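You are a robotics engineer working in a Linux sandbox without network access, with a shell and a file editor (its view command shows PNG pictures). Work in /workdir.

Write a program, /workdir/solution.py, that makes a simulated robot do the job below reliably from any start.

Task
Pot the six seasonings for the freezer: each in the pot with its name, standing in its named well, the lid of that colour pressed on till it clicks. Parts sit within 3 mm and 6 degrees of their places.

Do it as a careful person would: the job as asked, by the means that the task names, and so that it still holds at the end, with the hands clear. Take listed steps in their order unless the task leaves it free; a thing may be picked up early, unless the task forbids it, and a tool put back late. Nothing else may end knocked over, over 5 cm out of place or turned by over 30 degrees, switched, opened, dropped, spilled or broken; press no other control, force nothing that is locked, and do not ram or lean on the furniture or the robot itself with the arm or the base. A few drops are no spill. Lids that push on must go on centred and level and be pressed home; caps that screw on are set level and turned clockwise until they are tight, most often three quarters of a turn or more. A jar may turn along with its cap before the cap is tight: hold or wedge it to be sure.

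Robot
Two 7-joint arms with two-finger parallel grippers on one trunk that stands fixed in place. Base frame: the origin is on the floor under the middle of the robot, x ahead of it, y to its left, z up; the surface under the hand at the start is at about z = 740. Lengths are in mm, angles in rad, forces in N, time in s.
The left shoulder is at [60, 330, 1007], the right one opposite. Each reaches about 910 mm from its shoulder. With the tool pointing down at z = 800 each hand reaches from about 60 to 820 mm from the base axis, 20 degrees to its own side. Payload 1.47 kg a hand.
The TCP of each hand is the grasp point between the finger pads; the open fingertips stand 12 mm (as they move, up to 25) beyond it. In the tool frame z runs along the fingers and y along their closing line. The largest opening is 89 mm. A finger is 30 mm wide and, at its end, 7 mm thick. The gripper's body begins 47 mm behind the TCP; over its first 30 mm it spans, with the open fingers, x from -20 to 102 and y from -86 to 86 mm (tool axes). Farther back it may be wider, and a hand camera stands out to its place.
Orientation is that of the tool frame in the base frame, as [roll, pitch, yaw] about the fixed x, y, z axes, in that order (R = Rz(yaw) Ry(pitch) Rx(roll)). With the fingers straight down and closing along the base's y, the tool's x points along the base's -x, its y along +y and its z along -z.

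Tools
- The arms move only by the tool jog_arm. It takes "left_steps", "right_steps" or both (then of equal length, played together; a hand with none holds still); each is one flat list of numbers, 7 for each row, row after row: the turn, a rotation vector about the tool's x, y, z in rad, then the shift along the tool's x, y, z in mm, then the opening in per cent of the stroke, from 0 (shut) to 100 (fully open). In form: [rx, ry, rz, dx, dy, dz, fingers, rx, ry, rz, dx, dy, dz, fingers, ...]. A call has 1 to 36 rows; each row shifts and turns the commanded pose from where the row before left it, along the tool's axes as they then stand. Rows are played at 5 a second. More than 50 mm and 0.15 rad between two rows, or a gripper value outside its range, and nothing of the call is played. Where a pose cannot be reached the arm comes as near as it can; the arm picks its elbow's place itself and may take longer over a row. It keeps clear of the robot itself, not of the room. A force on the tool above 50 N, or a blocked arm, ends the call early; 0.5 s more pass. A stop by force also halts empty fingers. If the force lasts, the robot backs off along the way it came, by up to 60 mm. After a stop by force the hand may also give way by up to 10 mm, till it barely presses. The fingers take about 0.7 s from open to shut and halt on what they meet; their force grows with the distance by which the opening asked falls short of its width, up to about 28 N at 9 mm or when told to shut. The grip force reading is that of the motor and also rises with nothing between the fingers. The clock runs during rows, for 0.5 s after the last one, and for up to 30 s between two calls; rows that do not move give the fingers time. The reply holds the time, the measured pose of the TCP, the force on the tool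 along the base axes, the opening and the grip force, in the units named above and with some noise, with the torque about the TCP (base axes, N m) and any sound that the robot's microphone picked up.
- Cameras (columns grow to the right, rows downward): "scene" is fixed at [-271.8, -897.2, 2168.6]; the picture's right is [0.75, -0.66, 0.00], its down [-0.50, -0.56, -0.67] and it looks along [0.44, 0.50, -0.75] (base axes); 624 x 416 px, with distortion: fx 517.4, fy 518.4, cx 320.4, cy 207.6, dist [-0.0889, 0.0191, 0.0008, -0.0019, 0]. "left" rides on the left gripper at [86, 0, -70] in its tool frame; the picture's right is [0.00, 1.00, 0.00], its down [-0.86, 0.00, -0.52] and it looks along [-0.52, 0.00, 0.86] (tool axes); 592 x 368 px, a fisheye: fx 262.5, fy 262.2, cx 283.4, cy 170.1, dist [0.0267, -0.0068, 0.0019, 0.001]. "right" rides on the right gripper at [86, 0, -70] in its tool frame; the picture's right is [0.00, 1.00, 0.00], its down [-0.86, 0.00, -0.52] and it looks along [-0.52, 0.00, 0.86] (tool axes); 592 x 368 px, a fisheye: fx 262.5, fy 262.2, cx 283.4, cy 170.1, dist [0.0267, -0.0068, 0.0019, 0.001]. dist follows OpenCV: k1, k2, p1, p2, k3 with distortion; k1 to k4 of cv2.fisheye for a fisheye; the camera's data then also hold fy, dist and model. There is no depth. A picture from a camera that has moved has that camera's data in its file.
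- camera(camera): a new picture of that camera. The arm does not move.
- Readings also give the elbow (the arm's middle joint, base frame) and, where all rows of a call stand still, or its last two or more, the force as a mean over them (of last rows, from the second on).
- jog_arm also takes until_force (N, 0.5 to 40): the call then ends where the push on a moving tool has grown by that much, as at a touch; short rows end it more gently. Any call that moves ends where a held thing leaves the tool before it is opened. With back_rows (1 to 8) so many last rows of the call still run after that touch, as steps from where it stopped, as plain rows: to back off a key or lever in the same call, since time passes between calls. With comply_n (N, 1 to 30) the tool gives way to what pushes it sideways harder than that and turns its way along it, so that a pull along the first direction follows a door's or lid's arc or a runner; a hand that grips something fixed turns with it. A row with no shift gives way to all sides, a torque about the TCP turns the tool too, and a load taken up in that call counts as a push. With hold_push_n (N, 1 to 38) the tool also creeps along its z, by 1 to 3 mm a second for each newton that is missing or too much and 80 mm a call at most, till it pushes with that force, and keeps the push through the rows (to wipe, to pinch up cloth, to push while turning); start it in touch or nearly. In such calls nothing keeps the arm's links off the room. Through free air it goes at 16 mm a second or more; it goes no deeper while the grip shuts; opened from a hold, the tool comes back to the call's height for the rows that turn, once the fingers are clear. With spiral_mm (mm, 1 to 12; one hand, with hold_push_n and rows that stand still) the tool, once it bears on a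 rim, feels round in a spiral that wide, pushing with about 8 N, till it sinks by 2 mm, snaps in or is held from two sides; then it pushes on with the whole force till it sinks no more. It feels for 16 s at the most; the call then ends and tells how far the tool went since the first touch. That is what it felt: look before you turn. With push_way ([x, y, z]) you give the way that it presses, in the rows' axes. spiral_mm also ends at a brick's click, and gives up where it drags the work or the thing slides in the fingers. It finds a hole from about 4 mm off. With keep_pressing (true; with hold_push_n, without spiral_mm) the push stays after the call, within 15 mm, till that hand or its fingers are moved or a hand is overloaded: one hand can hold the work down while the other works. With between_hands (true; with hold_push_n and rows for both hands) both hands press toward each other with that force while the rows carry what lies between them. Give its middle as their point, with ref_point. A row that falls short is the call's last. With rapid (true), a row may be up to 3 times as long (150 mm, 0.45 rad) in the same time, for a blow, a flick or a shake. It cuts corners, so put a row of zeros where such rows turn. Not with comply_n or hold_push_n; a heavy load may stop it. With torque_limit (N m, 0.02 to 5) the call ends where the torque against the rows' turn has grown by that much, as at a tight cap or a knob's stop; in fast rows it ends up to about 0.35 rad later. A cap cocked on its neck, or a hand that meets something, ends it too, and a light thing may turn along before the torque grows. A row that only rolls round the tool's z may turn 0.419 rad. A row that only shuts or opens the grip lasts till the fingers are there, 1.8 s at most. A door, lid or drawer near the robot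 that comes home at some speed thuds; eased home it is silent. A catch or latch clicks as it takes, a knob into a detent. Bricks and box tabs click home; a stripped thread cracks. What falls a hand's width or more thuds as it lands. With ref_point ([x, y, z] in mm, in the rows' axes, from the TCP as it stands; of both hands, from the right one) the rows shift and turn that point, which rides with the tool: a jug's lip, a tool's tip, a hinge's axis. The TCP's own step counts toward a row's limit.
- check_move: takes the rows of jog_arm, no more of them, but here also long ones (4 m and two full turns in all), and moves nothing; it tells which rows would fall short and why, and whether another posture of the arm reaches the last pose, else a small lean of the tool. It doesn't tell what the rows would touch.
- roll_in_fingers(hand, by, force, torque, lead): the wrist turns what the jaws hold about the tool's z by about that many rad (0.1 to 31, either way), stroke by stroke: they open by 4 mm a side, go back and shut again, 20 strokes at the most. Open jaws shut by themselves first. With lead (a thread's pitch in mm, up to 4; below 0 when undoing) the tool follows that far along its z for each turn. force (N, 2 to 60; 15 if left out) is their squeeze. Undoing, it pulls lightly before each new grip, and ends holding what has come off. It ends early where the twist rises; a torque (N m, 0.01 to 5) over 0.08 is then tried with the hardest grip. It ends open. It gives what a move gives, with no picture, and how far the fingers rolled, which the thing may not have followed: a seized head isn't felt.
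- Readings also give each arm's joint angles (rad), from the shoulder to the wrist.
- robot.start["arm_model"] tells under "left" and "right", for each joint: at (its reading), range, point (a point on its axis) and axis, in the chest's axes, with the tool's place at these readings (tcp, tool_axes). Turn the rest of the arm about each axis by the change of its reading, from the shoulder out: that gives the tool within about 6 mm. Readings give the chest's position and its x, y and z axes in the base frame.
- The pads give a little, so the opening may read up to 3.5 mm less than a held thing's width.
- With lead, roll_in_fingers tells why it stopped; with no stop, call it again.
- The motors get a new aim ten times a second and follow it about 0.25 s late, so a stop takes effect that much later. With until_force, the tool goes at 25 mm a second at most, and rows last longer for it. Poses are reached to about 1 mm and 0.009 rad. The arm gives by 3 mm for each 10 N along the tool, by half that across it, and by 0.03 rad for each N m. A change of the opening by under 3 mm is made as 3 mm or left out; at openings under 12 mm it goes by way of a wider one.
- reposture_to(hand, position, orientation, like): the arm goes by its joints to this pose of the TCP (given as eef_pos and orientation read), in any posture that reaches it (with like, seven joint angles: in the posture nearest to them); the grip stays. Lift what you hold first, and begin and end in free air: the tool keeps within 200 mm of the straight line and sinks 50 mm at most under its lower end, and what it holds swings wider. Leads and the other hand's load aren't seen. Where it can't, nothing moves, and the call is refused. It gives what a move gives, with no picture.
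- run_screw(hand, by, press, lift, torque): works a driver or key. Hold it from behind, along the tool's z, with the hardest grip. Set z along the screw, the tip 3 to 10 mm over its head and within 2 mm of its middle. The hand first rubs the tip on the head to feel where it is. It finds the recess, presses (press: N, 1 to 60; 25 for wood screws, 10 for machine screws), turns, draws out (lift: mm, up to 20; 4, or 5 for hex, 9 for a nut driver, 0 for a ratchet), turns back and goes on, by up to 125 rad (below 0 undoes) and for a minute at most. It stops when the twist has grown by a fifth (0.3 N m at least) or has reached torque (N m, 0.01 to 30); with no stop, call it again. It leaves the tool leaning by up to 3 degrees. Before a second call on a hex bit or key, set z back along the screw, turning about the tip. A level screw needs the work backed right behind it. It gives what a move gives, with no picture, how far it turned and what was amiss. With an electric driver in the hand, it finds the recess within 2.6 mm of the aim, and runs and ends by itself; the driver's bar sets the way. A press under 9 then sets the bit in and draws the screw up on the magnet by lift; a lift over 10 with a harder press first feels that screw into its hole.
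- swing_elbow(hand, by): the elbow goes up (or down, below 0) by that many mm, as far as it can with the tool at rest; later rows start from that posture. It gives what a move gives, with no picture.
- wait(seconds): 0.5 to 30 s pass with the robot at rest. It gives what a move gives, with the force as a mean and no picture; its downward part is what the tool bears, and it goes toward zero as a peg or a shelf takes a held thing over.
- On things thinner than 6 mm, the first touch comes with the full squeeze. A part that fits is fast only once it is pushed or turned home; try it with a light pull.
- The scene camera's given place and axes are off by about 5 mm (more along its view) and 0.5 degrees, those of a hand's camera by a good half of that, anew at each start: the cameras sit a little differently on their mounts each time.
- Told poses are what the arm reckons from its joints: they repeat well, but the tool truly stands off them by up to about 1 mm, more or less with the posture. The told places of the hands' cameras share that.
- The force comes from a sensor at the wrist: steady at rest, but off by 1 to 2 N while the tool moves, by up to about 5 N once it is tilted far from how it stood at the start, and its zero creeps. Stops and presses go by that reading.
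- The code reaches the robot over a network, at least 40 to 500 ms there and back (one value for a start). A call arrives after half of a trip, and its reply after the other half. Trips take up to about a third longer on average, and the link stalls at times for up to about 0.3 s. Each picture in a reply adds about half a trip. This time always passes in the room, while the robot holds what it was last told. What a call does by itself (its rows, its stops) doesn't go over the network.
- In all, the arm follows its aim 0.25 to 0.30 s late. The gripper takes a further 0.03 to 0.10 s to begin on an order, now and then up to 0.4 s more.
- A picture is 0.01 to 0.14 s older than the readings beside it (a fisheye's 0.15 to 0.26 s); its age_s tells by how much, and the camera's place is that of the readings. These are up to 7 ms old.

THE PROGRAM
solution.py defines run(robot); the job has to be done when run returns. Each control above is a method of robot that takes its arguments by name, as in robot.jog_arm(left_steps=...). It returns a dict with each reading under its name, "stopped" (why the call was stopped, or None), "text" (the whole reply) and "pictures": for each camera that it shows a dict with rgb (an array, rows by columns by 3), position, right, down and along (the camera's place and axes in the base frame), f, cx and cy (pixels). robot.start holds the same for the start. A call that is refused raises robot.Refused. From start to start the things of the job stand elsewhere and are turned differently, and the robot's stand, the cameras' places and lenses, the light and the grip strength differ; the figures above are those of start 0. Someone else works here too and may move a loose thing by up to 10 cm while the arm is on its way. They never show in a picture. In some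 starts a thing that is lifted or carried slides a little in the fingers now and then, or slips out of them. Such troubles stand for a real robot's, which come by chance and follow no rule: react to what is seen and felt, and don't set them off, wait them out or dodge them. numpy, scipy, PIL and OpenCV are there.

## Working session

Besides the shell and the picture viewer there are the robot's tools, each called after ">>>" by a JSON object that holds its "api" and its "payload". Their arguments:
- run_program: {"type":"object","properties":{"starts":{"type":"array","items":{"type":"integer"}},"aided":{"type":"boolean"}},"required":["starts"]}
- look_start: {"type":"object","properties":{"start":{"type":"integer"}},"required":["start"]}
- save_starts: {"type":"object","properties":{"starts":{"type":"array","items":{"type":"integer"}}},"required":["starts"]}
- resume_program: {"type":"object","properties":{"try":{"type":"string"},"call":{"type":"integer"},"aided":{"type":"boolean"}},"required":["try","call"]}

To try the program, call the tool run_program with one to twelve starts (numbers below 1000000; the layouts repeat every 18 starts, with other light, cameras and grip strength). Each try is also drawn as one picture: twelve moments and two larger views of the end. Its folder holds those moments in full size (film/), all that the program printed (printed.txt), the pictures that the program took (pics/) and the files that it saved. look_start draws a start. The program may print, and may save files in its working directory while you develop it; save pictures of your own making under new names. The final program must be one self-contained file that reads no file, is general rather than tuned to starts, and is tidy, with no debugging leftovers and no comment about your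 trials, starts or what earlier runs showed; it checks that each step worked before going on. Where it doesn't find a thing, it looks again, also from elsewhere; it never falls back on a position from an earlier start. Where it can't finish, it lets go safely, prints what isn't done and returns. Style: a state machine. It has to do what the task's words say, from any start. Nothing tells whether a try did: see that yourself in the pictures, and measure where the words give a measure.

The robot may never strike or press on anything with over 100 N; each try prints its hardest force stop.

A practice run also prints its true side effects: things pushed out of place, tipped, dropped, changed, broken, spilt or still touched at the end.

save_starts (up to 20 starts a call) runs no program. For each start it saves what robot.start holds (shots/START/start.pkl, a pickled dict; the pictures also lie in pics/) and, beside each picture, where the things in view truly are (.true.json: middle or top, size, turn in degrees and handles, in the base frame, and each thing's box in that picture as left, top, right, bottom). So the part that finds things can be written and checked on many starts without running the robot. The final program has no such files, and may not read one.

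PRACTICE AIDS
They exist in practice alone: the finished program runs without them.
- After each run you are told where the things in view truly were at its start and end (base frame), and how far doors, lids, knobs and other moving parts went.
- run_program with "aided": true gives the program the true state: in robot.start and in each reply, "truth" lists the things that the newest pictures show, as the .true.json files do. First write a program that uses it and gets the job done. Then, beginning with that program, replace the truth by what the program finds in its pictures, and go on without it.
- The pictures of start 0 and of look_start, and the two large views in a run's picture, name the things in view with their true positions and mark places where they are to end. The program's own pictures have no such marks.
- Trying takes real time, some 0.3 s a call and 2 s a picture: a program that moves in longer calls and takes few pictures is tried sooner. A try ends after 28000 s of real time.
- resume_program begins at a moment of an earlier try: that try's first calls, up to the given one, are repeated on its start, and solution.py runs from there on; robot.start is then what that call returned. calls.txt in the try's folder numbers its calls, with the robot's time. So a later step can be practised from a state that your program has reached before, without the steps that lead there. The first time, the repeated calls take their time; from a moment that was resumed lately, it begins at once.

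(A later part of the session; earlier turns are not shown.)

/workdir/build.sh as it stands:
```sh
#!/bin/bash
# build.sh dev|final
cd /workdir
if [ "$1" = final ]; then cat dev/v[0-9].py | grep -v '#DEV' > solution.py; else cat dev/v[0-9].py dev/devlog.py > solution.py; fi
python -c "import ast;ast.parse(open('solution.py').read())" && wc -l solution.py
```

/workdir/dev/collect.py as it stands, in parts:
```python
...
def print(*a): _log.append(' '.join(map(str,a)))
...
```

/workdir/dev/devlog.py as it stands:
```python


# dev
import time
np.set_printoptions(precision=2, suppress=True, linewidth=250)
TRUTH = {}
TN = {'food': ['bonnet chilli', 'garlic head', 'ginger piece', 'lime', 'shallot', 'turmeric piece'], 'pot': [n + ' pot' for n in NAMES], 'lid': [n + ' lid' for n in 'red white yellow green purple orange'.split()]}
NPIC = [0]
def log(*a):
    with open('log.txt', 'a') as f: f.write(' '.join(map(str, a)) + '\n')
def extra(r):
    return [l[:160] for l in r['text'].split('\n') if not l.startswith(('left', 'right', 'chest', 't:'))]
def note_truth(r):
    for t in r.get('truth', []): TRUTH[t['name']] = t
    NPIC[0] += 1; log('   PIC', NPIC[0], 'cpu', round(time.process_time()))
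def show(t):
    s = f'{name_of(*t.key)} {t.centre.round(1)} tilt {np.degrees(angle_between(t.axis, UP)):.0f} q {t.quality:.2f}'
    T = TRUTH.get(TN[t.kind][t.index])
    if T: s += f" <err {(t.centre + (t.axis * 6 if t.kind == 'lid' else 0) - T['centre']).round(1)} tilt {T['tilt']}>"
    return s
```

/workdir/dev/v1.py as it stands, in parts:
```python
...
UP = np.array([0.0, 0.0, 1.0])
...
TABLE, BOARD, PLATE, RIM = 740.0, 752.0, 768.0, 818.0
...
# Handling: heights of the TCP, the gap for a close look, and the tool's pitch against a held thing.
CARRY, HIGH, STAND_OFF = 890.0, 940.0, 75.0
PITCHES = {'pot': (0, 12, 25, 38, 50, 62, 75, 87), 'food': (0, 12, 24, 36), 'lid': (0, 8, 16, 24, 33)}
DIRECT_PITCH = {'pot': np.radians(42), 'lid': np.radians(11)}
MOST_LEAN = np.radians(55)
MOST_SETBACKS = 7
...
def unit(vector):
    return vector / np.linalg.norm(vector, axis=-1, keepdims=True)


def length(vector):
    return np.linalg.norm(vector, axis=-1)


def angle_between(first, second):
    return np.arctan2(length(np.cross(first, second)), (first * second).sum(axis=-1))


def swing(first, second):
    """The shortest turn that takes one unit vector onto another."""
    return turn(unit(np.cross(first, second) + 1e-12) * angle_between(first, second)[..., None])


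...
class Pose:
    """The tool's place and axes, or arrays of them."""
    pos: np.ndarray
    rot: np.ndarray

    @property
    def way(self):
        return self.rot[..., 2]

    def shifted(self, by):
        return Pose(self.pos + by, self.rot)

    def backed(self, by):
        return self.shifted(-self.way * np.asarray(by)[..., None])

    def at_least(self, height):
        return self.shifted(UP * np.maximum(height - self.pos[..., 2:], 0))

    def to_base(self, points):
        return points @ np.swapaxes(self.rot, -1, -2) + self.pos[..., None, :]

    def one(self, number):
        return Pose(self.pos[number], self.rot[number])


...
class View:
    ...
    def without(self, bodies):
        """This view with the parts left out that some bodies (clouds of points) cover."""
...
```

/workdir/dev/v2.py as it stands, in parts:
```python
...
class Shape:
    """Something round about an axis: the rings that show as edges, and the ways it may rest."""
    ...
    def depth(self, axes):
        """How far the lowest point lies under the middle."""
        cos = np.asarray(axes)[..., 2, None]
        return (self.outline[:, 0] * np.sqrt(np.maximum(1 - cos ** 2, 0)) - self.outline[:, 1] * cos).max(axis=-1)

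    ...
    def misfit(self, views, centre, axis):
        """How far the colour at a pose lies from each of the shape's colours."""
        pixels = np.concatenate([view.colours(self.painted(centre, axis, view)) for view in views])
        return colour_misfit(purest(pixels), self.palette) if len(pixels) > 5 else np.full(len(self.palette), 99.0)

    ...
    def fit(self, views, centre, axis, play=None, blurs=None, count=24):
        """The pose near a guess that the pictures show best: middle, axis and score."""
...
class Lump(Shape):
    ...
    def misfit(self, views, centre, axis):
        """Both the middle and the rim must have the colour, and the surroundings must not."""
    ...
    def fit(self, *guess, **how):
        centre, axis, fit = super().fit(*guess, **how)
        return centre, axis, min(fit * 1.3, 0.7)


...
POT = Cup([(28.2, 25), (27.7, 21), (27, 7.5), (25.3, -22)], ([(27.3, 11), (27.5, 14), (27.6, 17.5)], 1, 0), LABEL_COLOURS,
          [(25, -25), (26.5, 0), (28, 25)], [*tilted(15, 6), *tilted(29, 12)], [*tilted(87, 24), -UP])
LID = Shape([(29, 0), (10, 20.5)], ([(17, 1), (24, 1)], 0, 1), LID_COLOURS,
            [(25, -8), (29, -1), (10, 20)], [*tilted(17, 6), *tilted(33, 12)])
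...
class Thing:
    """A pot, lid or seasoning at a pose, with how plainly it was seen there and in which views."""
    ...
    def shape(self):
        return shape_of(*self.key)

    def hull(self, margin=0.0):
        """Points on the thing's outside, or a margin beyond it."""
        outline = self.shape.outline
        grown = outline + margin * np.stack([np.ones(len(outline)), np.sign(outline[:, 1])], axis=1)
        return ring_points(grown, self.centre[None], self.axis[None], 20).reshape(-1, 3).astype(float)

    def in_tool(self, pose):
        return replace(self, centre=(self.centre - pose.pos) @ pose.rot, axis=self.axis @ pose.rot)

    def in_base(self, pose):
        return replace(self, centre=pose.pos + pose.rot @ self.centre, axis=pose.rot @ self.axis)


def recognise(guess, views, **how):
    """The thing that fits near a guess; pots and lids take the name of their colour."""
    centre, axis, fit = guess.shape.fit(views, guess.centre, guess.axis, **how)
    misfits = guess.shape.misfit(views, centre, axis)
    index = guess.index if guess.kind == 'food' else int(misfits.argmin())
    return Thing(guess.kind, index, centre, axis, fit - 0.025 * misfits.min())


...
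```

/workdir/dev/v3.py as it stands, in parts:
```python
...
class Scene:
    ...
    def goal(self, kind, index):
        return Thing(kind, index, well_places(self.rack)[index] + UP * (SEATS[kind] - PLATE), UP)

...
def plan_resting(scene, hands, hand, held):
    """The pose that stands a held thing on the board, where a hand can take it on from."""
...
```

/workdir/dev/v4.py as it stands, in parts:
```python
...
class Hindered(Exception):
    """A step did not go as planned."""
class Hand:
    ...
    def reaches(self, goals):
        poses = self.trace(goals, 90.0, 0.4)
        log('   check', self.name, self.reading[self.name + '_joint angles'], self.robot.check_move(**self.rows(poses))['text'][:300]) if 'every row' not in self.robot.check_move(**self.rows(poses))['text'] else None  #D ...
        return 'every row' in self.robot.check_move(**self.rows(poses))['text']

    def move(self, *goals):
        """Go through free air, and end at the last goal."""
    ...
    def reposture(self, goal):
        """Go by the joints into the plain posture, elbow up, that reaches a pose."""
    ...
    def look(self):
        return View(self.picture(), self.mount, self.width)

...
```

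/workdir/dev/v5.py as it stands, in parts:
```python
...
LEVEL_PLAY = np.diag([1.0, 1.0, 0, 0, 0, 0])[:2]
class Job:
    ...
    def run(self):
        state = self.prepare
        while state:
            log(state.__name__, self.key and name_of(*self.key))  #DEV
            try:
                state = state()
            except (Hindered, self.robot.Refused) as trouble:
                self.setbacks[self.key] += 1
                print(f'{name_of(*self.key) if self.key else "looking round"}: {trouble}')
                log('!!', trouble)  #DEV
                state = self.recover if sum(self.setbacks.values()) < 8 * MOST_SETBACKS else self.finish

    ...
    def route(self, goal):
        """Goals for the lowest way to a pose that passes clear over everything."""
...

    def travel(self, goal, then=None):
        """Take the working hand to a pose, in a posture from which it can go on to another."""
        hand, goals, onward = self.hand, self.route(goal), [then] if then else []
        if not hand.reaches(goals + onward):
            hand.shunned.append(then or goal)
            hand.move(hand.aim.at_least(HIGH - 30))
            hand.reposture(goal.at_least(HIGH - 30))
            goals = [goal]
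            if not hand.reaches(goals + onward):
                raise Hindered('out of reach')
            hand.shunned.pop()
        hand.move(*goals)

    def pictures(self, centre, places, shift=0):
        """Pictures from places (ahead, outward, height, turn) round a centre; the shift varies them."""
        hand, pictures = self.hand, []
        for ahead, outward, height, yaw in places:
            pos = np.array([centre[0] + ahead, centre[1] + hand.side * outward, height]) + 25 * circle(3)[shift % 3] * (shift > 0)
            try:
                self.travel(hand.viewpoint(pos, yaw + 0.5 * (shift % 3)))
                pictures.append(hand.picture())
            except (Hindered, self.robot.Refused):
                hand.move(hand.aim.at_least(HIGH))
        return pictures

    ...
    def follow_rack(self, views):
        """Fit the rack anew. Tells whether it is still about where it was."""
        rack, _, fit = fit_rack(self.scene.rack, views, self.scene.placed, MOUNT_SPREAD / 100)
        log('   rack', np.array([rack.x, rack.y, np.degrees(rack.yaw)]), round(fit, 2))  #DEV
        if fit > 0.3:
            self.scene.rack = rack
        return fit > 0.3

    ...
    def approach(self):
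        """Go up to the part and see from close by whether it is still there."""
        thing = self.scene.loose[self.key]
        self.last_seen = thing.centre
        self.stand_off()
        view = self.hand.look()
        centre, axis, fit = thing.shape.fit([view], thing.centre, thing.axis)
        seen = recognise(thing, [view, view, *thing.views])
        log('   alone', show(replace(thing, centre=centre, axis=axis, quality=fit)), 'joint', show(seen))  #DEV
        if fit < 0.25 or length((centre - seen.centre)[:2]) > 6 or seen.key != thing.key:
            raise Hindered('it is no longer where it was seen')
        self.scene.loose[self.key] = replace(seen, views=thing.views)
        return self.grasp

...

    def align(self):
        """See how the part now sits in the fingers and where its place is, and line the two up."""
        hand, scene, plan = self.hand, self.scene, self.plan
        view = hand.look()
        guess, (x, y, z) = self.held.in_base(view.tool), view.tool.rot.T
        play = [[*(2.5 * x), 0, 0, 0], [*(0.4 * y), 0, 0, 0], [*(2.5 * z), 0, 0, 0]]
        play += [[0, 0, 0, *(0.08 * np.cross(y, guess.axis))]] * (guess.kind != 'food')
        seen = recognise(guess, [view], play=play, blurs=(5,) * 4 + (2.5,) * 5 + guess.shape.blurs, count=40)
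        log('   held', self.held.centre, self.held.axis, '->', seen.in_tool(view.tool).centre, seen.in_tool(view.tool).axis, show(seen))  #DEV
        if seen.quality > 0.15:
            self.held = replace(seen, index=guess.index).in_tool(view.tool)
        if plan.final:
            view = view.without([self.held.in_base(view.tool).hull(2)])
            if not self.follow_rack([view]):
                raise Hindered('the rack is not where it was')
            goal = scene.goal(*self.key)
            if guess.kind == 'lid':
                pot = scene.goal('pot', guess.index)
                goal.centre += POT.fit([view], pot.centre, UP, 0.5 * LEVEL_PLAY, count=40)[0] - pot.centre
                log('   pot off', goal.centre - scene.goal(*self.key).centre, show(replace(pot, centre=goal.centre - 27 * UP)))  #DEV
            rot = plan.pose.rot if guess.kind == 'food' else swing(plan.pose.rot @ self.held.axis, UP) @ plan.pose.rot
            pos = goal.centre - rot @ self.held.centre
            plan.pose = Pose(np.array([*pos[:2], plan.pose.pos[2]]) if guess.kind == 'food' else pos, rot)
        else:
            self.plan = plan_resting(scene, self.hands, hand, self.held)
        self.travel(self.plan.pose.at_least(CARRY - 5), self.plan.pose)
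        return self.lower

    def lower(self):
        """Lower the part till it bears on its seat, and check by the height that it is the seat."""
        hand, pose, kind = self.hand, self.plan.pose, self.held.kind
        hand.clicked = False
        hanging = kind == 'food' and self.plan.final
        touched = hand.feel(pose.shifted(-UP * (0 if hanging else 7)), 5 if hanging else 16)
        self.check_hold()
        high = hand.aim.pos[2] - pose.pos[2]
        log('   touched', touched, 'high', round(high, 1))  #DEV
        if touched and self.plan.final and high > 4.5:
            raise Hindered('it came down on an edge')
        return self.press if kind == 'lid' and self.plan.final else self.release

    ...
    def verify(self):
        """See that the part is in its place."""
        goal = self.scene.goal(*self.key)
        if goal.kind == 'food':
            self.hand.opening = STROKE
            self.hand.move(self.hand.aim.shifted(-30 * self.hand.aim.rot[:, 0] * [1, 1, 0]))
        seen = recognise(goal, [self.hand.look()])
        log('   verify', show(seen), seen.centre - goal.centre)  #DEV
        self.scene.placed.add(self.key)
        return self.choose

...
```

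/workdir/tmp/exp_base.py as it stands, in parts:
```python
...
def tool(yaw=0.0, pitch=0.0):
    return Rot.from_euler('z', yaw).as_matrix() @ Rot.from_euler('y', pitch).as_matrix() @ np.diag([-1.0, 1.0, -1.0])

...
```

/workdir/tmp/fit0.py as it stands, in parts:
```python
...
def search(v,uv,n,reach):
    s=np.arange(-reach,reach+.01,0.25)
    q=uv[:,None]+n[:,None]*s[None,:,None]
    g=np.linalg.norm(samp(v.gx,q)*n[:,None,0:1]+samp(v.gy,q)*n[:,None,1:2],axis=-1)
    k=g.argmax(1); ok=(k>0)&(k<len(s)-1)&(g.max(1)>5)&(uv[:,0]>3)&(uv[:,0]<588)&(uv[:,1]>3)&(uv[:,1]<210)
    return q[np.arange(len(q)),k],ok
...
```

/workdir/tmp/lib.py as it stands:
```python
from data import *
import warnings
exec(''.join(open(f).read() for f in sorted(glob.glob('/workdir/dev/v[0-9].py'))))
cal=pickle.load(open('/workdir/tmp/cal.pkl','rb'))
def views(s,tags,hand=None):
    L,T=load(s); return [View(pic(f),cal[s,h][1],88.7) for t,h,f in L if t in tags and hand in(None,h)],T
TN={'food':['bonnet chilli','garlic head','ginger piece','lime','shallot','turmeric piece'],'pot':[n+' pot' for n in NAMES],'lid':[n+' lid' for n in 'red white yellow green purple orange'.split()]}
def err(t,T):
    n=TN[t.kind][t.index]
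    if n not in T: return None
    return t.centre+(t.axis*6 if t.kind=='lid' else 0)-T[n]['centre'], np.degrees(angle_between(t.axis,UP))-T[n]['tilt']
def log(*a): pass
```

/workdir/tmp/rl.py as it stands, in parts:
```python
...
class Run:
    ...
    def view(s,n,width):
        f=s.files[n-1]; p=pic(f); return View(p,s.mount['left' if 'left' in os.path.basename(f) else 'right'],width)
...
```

```bash
cd /workdir/tmp; cat > t_x.py <<'E'
from rl import *
r=Run('010_start0')
# pic: truth centre, tilt
N=[56,62,69,72,73,74,79,82,85,88,89,90,91,92,94,95,96]
tr={}
for i,l in enumerate(r.log):
    if l.startswith('   held') and 'lid' in l and '<err' in l:
        n=int(r.log[i-1].split()[1]); b=re.findall(r'\[(.*?)\]',l); f=lambda x:np.array(x.split(),float)
        v=r.view(n,19.6); ax=v.tool.rot@f(b[3]); tr[n]=(f(b[4])+6*ax-f(b[5]),int(re.search(r'tilt (\d+)>',l).group(1)))
for rings in ([(29,0),(8.1,20)],[(29,-1),(8,20)],[(29,-1.5),(8,20),(8,0)]):
  S=Shape(rings,None,None,[(25,-8),(29,-1),(10,20)]); print(rings)
  for n in N:
    v=r.view(n,19.6); g=Thing('lid',0,np.array([0.5,0.,28.3]),-UP).in_base(v.tool); x,y,z=v.tool.rot.T
    play = [[*(2.5 * x), 0, 0, 0], [*(0.4 * y), 0, 0, 0], [*(2.5 * z), 0, 0, 0],[0, 0, 0, *(0.08 * np.cross(y, g.axis))]]
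    c,a,q=S.fit([v],g.centre,g.axis,play,(5,)*4+(2.5,)*5+S.blurs,40); t=Thing('lid',0,c,a).in_tool(v.tool)
    print('  ',n,t.centre.round(1),'pitch %.1f'%np.degrees(t.axis[0]),'q %.2f'%q, *(('err',((c+6*a-tr[n][0])@v.tool.rot).round(1),'tilt %.1f'%np.degrees(angle_between(a,UP)),tr[n][1]) if n in tr else ()))
E
python t_x.py
```

```text
[(29, 0), (8.1, 20)]
   56 [ 1.7  0.3 27.3] pitch -3.3 q 0.72
   62 [-0.3  0.4 26.1] pitch -1.5 q 0.66
   69 [ 1.3  0.2 27.4] pitch -4.2 q 0.68
   72 [-0.7  0.6 28.1] pitch -2.8 q 0.63 err [ 1.1  1.7 -0.3] tilt 3.1 2
   73 [ 1.1  0.6 26.6] pitch -3.7 q 0.64 err [ 2.8  1.3 -1.8] tilt 7.1 7
   74 [-0.9  0.6 27. ] pitch 4.2 q 0.65 err [ 0.6  1.  -1.6] tilt 16.4 8
   79 [-2.1  0.4 26.9] pitch 2.0 q 0.70 err [ 0.8  0.3 -1.5] tilt 2.0 2
   82 [-1.6  0.7 29.9] pitch 4.1 q 0.64
   85 [ 0.9  0.7 26.6] pitch 1.1 q 0.77
   88 [-0.7  0.5 27.5] pitch 4.9 q 0.66 err [-0.4  1.4 -1.4] tilt 4.4 3
   89 [ 0.8  0.6 27.7] pitch -3.2 q 0.65 err [ 0.9  1.  -1.4] tilt 7.2 5
   90 [-0.2  0.6 25.6] pitch -0.4 q 0.69 err [ 2.6  1.  -2.4] tilt 9.7 10
   91 [ 0.   0.5 25.8] pitch -1.7 q 0.66 err [ 2.4  0.9 -2.2] tilt 7.1 8
   92 [-0.8  0.6 26.2] pitch 0.4 q 0.63 err [ 1.3  1.4 -1.3] tilt 9.6 8
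   94 [ 1.3  0.3 28.8] pitch 9.2 q 0.63 err [ 1.5  0.6 -2.2] tilt 1.5 2
   95 [ 1.4  0.3 28.7] pitch 9.2 q 0.64 err [ 0.9  0.4 -1.6] tilt 2.3 2
   96 [ 1.9  0.4 28.7] pitch 7.5 q 0.64 err [ 0.3  0.9 -1.5] tilt 0.8 1
[(29, -1), (8, 20)]
   56 [ 1.   0.4 27.6] pitch -3.2 q 0.75
   62 [-1.2  0.4 26.5] pitch -0.7 q 0.70
   69 [ 0.5  0.3 27.9] pitch -4.4 q 0.71
   72 [-0.3  0.6 27.4] pitch -1.8 q 0.65 err [ 1.7  1.7 -1. ] tilt 2.0 2
   73 [ 0.3  0.6 27. ] pitch -3.2 q 0.69 err [ 2.1  1.4 -1.4] tilt 7.6 7
   74 [ 0.5  0.6 27.1] pitch -3.8 q 0.70 err [ 1.1  0.9 -1.5] tilt 8.3 8
   79 [-2.5  0.3 26.9] pitch 3.2 q 0.71 err [ 0.5  0.2 -1.6] tilt 3.2 2
   82 [-2.2  0.5 30. ] pitch 5.1 q 0.63
   85 [ 0.2  0.7 26.5] pitch 3.0 q 0.77
   88 [ 0.2  0.5 27.8] pitch -2.1 q 0.73 err [-0.3  1.4 -1.1] tilt 2.6 3
   89 [-0.1  0.6 28.1] pitch -2.1 q 0.67 err [ 0.1  1.  -1. ] tilt 6.0 5
   90 [-1.1  0.5 26.2] pitch -0.0 q 0.72 err [ 1.7  0.9 -1.8] tilt 10.0 10
   91 [-0.5  0.5 26.3] pitch -2.2 q 0.70 err [ 1.8  0.9 -1.7] tilt 6.6 8
   92 [-1.   0.6 26.6] pitch -1.3 q 0.68 err [ 1.   1.4 -0.8] tilt 8.0 8
   94 [ 1.2  0.3 28.4] pitch 10.3 q 0.63 err [ 1.5  0.5 -2.5] tilt 2.6 2
   95 [ 1.2  0.3 28.5] pitch 10.3 q 0.64 err [ 0.8  0.3 -1.8] tilt 3.4 2
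   96 [ 1.7  0.3 28.6] pitch 8.5 q 0.64 err [ 0.1  0.8 -1.7] tilt 1.8 1
[(29, -1.5), (8, 20), (8, 0)]
   56 [ 0.3  0.5 27.9] pitch -2.5 q 0.48
   62 [-1.9  0.5 26.9] pitch -0.0 q 0.44
   69 [-0.3  0.2 28. ] pitch -2.8 q 0.45
   72 [-0.7  0.6 27.7] pitch -1.7 q 0.43 err [ 1.2  1.7 -0.7] tilt 1.9 2
   73 [-0.   0.6 27.4] pitch -3.7 q 0.46 err [ 1.7  1.3 -1. ] tilt 7.1 7
   74 [-0.2  0.6 27.6] pitch -3.7 q 0.44 err [ 0.5  1.  -1.1] tilt 8.5 8
   79 [-2.7  0.5 26.9] pitch 3.6 q 0.47 err [ 0.3  0.4 -1.5] tilt 3.6 2
   82 [ 0.   0.7 28. ] pitch 5.3 q 0.40
   85 [-0.1  0.8 26.7] pitch 3.1 q 0.51
   88 [-1.5  0.4 27.6] pitch 6.5 q 0.41 err [-1.1  1.3 -1.3] tilt 6.0 3
   89 [-1.6  0.5 27.7] pitch 6.7 q 0.37 err [-0.4  0.9 -1.3] tilt 2.8 5
   90 [-1.6  0.5 26.5] pitch 0.1 q 0.45 err [ 1.3  0.9 -1.5] tilt 10.2 10
   91 [-1.1  0.5 26.6] pitch -1.7 q 0.43 err [ 1.3  0.9 -1.5] tilt 7.1 8
   92 [-1.6  0.6 26.8] pitch -0.3 q 0.42 err [ 0.4  1.4 -0.6] tilt 9.0 8
   94 [ 1.2  0.3 28.4] pitch 10.5 q 0.48 err [ 1.6  0.5 -2.5] tilt 2.9 2
   95 [ 1.2  0.3 28.4] pitch 10.6 q 0.49 err [ 0.8  0.3 -1.8] tilt 3.7 2
   96 [ 1.7  0.4 28.5] pitch 8.7 q 0.48 err [ 0.2  0.8 -1.7] tilt 1.9 1
```

```bash
cd /workdir; cat > tmp/ed.py <<'E'
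class F:
    def __init__(s,n): s.p=f'/workdir/dev/v{n}.py'; s.s=open(s.p).read()
    def rep(s,a,b):
        assert s.s.count(a)==1,(s.s.count(a),a); s.s=s.s.replace(a,b); open(s.p,'w').write(s.s); return s
    def between(s,a,b,new):
        assert s.s.count(a)==1,(s.s.count(a),a); i=s.s.index(a); j=s.s.index(b,i+len(a)); s.s=s.s[:i]+new+s.s[j:]; open(s.p,'w').write(s.s); return s
E
cd tmp; python - <<'E'
from ed import F
F(2).rep("LID = Shape([(29, 0), (10, 20.5)]","LID = Shape([(29.1, -0.5), (8.1, 20)]")
F(4).rep('''    @property
    def rest(self):''','''    @property
    def elbow_out(self):
        return abs(self.reading[self.name + '_joint angles'][2]) > 0.9

    @property
    def rest(self):''')
f=F(5)
f.between('''    def travel(self''','''    def pictures(''','''    def travel(self, goal, then=None):
        """Take the working hand to a pose, in a posture from which it can go on to another."""
        hand, onward = self.hand, [then] if then else []
        if (hand.elbow_out and length(goal.pos - hand.aim.pos) > 60) or not hand.reaches(self.route(goal) + onward):
            hand.move(hand.aim.at_least(HIGH))
            hand.reposture(hand.aim)
            if not hand.reaches(self.route(goal) + onward):
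                hand.shunned.append(then or goal)
                hand.reposture(goal.at_least(HIGH))
                if not hand.reaches([goal, *onward]):
                    raise Hindered('out of reach')
                hand.shunned.pop()
        hand.move(*self.route(goal))

''')
f.between('''    def align(self''','''    def lower(''','''    def see_hold(self, view):
        """The held part as it now sits in the fingers, which leave it free to slide and pitch only."""
        guess, (x, y, z) = self.held.in_base(view.tool), view.tool.rot.T
        if guess.kind == 'food':
            play = [[*(0.4 * y), 0, 0, 0], [*(2.5 * unit(np.cross(y, guess.centre - view.pos))), 0, 0, 0]]
        else:
            play = [[*(0.4 * y), 0, 0, 0], [*(2.5 * x), 0, 0, 0], [*(2.5 * z), 0, 0, 0], [0, 0, 0, *(0.08 * np.cross(y, guess.axis))]]
        seen = recognise(guess, [view], play=play, blurs=(5,) * 4 + (2.5,) * 5 + guess.shape.blurs, count=40)
        log('   held', self.held.centre, self.held.axis, '->', seen.in_tool(view.tool).centre, seen.in_tool(view.tool).axis, show(seen), guess.shape.misfit([view], seen.centre, seen.axis).round(0))  #DEV
        return replace(seen, index=guess.index).in_tool(view.tool) if seen.quality > 0.15 else self.held

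    def align(self):
        """See how the part now sits in the fingers and where its place is, and line the two up."""
        hand, scene, pose = self.hand, self.scene, self.plan.pose
        view = hand.look()
        held = self.held = self.see_hold(view)
        if not self.plan.final or angle_between(held.axis, -UP) > DIRECT_PITCH[held.kind] + 0.05:
            self.plan = plan_resting(scene, self.hands, hand, held)
        else:
            view = view.without([held.in_base(view.tool).hull(2)])
            if not self.follow_rack([view]):
                raise Hindered('the rack is not where it was')
            target = scene.goal(*self.key).centre
            if held.kind == 'lid':
                pot = scene.goal('pot', held.index)
                target = target + POT.fit([view], pot.centre, UP, 0.5 * LEVEL_PLAY, count=40)[0] - pot.centre
                log('   pot off', target - scene.goal(*self.key).centre, show(replace(pot, centre=target - 27 * UP)))  #DEV
            rot = pose.rot if held.kind == 'food' else swing(pose.rot @ held.axis, UP) @ pose.rot
            pos = target - rot @ held.centre
            self.plan.pose = Pose(np.array([*pos[:2], pose.pos[2]]) if held.kind == 'food' else pos, rot)
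        self.travel(self.plan.pose.at_least(CARRY - 5), self.plan.pose)
        return self.lower

''')
f.rep('''        self.setbacks[self.key] += 1
        return self.search_near if self.setbacks[self.key] < MOST_SETBACKS else self.choose
''','''        self.setbacks[self.key] += 1
        self.scene.loose[self.key] = replace(thing, centre=np.array([*thing.centre[:2], BOARD + thing.shape.depth(UP)]), axis=UP, views=())
        return self.approach if self.setbacks[self.key] < MOST_SETBACKS else self.choose
''')
f.rep('''        seen = recognise(goal, [self.hand.look()])
        log('   verify', show(seen), seen.centre - goal.centre)  #DEV
''','''        view = self.hand.look()
        centre, axis, fit = goal.shape.fit([view], goal.centre, UP)
        log('   verify', show(replace(goal, centre=centre, axis=axis, quality=fit)), centre - goal.centre, goal.shape.misfit([view], centre, axis).round(0))  #DEV
''')
F(1).rep("DIRECT_PITCH = {'pot': np.radians(42), 'lid': np.radians(11)}","DIRECT_PITCH = {'pot': np.radians(42), 'food': np.pi, 'lid': np.radians(11)}").rep("CARRY, HIGH, STAND_OFF = 890.0, 940.0, 75.0","CARRY, HIGH, STAND_OFF = 890.0, 915.0, 75.0")
E
cd ..; ./build.sh dev
```

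```text
1301 solution.py
```

>>> {"api": "run_program", "payload": {"starts": [0,4,7,10], "aided": true}}

```text
start 0: the program ran to its end; ended at 592 s after 498 calls; force stops 0; side effects: none; picture: runs/011_start0/film.png
truly, at the start (base frame, mm): cold rack middle [486.0, 43.0, 768.0], turned -88.0 degrees; chilli pot middle [651.0, 393.0, 777.0], turned 115.0 degrees; garlic head middle [693.0, -41.0, 769.0], turned -105.0 degrees; ginger pot middle [434.0, 461.0, 777.0], turned 81.0 degrees; garlic pot middle [527.0, 488.0, 773.0], turned 81.0 degrees; ginger piece middle [650.0, 120.0, 761.0], turned -37.0 degrees; lime pot middle [382.0, 273.0, 777.0], turned -155.0 degrees; shallot pot middle [529.0, 242.0, 777.0], turned 22.0 degrees; bonnet chilli middle [693.0, 255.0, 766.0], turned 27.0 degrees; shallot middle [651.0, 197.0, 768.0], turned 11.0 degrees; turmeric pot middle [466.0, 335.0, 777.0], turned 173.0 degrees; turmeric piece middle [528.0, -232.0, 760.0], turned 125.0 degrees; lime middle [660.0, -184.0, 769.0], turned -12.0 degrees; red lid middle [528.0, -335.0, 766.0], turned -146.0 degrees; yellow lid middle [379.0, -285.0, 764.0], turned 170.0 degrees; green lid middle [637.0, -373.0, 766.0], turned 158.0 degrees
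truly, at the end (base frame, mm): cold rack middle [486.0, 43.0, 768.0], turned -88.0 degrees; chilli pot middle [536.0, 133.0, 793.0], turned 86.0 degrees; ginger pot middle [542.0, -43.0, 793.0], turned 22.0 degrees; garlic pot middle [539.0, 45.0, 793.0], turned 36.0 degrees; lime pot middle [442.0, 130.0, 793.0], turned -172.0 degrees; shallot pot middle [474.0, 226.0, 777.0], turned 37.0 degrees; bonnet chilli middle [529.0, 134.0, 786.0], turned 13.0 degrees; shallot middle [651.0, 197.0, 768.0], turned 11.0 degrees; turmeric pot middle [448.0, -46.0, 793.0], turned 128.0 degrees; lime middle [437.0, 129.0, 788.0], turned 21.0 degrees; red lid middle [536.0, 133.0, 826.0], turned -101.0 degrees; yellow lid middle [542.0, -43.0, 826.0], turned -159.0 degrees; green lid middle [442.0, 130.0, 826.0], turned -141.0 degrees; white lid middle [539.0, 45.0, 826.0], turned -122.0 degrees; purple lid middle [433.0, -398.0, 763.0], turned 3.0 degrees; orange lid middle [448.0, -46.0, 826.0], turned -35.0 degrees
shallot pot: it came down on an edge
shallot pot: it came down on an edge
shallot pot: it came down on an edge
shallot pot: it came down on an edge
shallot pot: it came down on an edge
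shallot pot: it came down on an edge
shallot pot: it came down on an edge
Not in place: shallot pot, shallot, shallot lid

start 4: the program ran to its end; ended at 733 s after 517 calls; force stops 0; side effects: none; picture: runs/011_start4/film.png
truly, at the start (base frame, mm): cold rack middle [438.0, -72.0, 768.0], turned -89.0 degrees; chilli pot middle [495.0, 252.0, 777.0], turned -46.0 degrees; garlic head middle [581.0, -129.0, 769.0], turned -100.0 degrees; ginger pot middle [669.0, 170.0, 773.0], turned 89.0 degrees; garlic pot middle [335.0, 379.0, 771.0], turned -115.0 degrees; ginger piece middle [602.0, -1.0, 761.0], turned -40.0 degrees; lime pot middle [375.0, 137.0, 777.0], turned -89.0 degrees; shallot pot middle [507.0, 380.0, 771.0], turned 103.0 degrees; bonnet chilli middle [590.0, 292.0, 766.0], turned -28.0 degrees; shallot middle [606.0, 78.0, 768.0], turned 10.0 degrees; turmeric pot middle [383.0, 235.0, 777.0], turned -98.0 degrees; turmeric piece middle [573.0, 190.0, 760.0], turned 152.0 degrees; lime middle [608.0, -303.0, 769.0], turned -13.0 degrees; red lid middle [382.0, -371.0, 766.0], turned -89.0 degrees; yellow lid middle [369.0, -257.0, 766.0], turned -99.0 degrees; green lid middle [578.0, -456.0, 766.0], turned -163.0 degrees
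truly, at the end (base frame, mm): cold rack middle [438.0, -72.0, 768.0], turned -89.0 degrees; chilli pot middle [489.0, 17.0, 793.0], turned -75.0 degrees; garlic head middle [490.0, -67.0, 791.0], turned -81.0 degrees; ginger pot middle [492.0, -159.0, 793.0], turned 1.0 degrees; garlic pot middle [491.0, -72.0, 793.0], turned -175.0 degrees; ginger piece middle [487.0, -154.0, 781.0], turned -40.0 degrees; lime pot middle [395.0, 16.0, 793.0], turned -88.0 degrees; shallot pot middle [396.0, -72.0, 793.0], turned 87.0 degrees; bonnet chilli middle [488.0, 17.0, 786.0], turned -47.0 degrees; shallot middle [391.0, -74.0, 788.0], turned -14.0 degrees; turmeric pot middle [397.0, -160.0, 793.0], turned -130.0 degrees; turmeric piece middle [406.0, -161.0, 780.0], turned 126.0 degrees; lime middle [396.0, 21.0, 789.0], turned 24.0 degrees; red lid middle [489.0, 17.0, 826.0], turned -45.0 degrees; yellow lid middle [492.0, -159.0, 826.0], turned -85.0 degrees; green lid middle [395.0, 16.0, 826.0], turned -105.0 degrees
ginger lid: the fingers did not shut on it
All six seasonings are potted, in their wells, with their lids on.

start 7: the program ran to its end; ended at 825 s after 606 calls; force stops 0; side effects: none; picture: runs/011_start7/film.png
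truly, at the start (base frame, mm): cold rack middle [513.0, -4.0, 768.0], turned -88.0 degrees; chilli pot middle [565.0, 190.0, 777.0], turned -7.0 degrees; garlic head middle [688.0, 18.0, 769.0], turned -91.0 degrees; ginger pot middle [469.0, 199.0, 777.0], turned 125.0 degrees; garlic pot middle [404.0, 421.0, 777.0], turned 143.0 degrees; ginger piece middle [677.0, 74.0, 761.0], turned -36.0 degrees; lime pot middle [343.0, 295.0, 766.0], turned 89.0 degrees; shallot pot middle [564.0, 370.0, 777.0], turned -1.0 degrees; bonnet chilli middle [690.0, 210.0, 766.0], turned 91.0 degrees; shallot middle [677.0, 152.0, 768.0], turned 11.0 degrees; turmeric pot middle [652.0, 370.0, 777.0], turned -125.0 degrees; turmeric piece middle [646.0, -53.0, 760.0], turned -22.0 degrees; lime middle [690.0, -229.0, 769.0], turned -11.0 degrees; red lid middle [456.0, -335.0, 766.0], turned 31.0 degrees; yellow lid middle [422.0, -220.0, 766.0], turned 165.0 degrees; green lid middle [484.0, -457.0, 760.0], turned 65.0 degrees
truly, at the end (base frame, mm): cold rack middle [514.0, -4.0, 768.0], turned -88.0 degrees; chilli pot middle [562.0, 86.0, 793.0], turned 8.0 degrees; garlic head middle [567.0, 4.0, 790.0], turned -83.0 degrees; ginger pot middle [570.0, -89.0, 793.0], turned 109.0 degrees; garlic pot middle [566.0, -1.0, 793.0], turned 97.0 degrees; ginger piece middle [564.0, -87.0, 785.0], turned -4.0 degrees; lime pot middle [469.0, 83.0, 793.0], turned -39.0 degrees; shallot pot middle [472.0, -5.0, 793.0], turned -48.0 degrees; shallot middle [470.0, 0.0, 788.0], turned -10.0 degrees; turmeric pot middle [591.0, 182.0, 777.0], turned -140.0 degrees; turmeric piece middle [646.0, -53.0, 760.0], turned -22.0 degrees; lime middle [471.0, 86.0, 789.0], turned 7.0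 degrees; red lid middle [562.0, 86.0, 826.0], turned 1.0 degrees; yellow lid middle [570.0, -89.0, 826.0], turned 164.0 degrees; green lid middle [469.0, 83.0, 826.0], turned 124.0 degrees; white lid middle [566.0, -1.0, 826.0], turned -35.0 degrees
turmeric pot: it came down on an edge
turmeric pot: it came down on an edge
turmeric pot: it came down on an edge
turmeric pot: it came down on an edge
turmeric pot: it came down on an edge
turmeric pot: it came down on an edge
turmeric pot: it came down on an edge
lime pot: it found no way there; nothing moved
lime pot: it found no way there; nothing moved
lime pot: it is no longer where it was seen
chilli lid: the lid did not click
Not in place: turmeric pot, turmeric, turmeric lid

start 10: the program ran to its end; ended at 628 s after 502 calls; force stops 0; side effects: none; picture: runs/011_start10/film.png
truly, at the start (base frame, mm): cold rack middle [540.0, 91.0, 768.0], turned -91.0 degrees; chilli pot middle [595.0, 349.0, 777.0], turned 118.0 degrees; garlic head middle [678.0, -53.0, 769.0], turned -146.0 degrees; ginger pot middle [737.0, 427.0, 777.0], turned 29.0 degrees; garlic pot middle [493.0, 536.0, 773.0], turned -160.0 degrees; ginger piece middle [706.0, 157.0, 761.0], turned -42.0 degrees; lime pot middle [484.0, 302.0, 777.0], turned -91.0 degrees; shallot pot middle [628.0, 485.0, 777.0], turned -176.0 degrees; bonnet chilli middle [722.0, 285.0, 767.0], turned -152.0 degrees; shallot middle [713.0, 236.0, 768.0], turned 8.0 degrees; turmeric pot middle [438.0, 401.0, 777.0], turned -161.0 degrees; turmeric piece middle [745.0, 35.0, 760.0], turned 98.0 degrees; lime middle [703.0, -145.0, 769.0], turned -15.0 degrees; red lid middle [764.0, -226.0, 763.0], turned -109.0 degrees;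 yellow lid middle [491.0, -203.0, 766.0], turned 43.0 degrees; green lid middle [671.0, -238.0, 766.0], turned -18.0 degrees
truly, at the end (base frame, mm): cold rack middle [540.0, 91.0, 768.0], turned -91.0 degrees; chilli pot middle [594.0, 178.0, 793.0], turned 103.0 degrees; ginger pot middle [591.0, 2.0, 793.0], turned 9.0 degrees; garlic pot middle [593.0, 90.0, 793.0], turned 143.0 degrees; ginger piece middle [594.0, 10.0, 783.0], turned -73.0 degrees; lime pot middle [500.0, 180.0, 793.0], turned -108.0 degrees; shallot pot middle [498.0, 91.0, 793.0], turned 139.0 degrees; turmeric pot middle [497.0, 4.0, 793.0], turned 161.0 degrees; turmeric piece middle [496.0, 8.0, 780.0], turned 77.0 degrees; red lid middle [594.0, 178.0, 826.0], turned -65.0 degrees; yellow lid middle [591.0, 2.0, 826.0], turned 59.0 degrees; green lid middle [500.0, 180.0, 826.0], turned -48.0 degrees; white lid middle [593.0, 90.0, 826.0], turned 45.0 degrees; purple lid middle [498.0, 91.0, 826.0], turned -29.0 degrees; orange lid middle [497.0, 4.0, 826.0], turned -163.0 degrees; kitchen cloth middle [637.0, -661.0, 763.0], its own corners [[606.0, -757.0, 746.0], [679.0, -729.0, 741.0], [649.0, -581.0, 741.0], [530.0, -632.0, 741.0]], 24% lying open
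All six seasonings are potted, in their wells, with their lids on.
```

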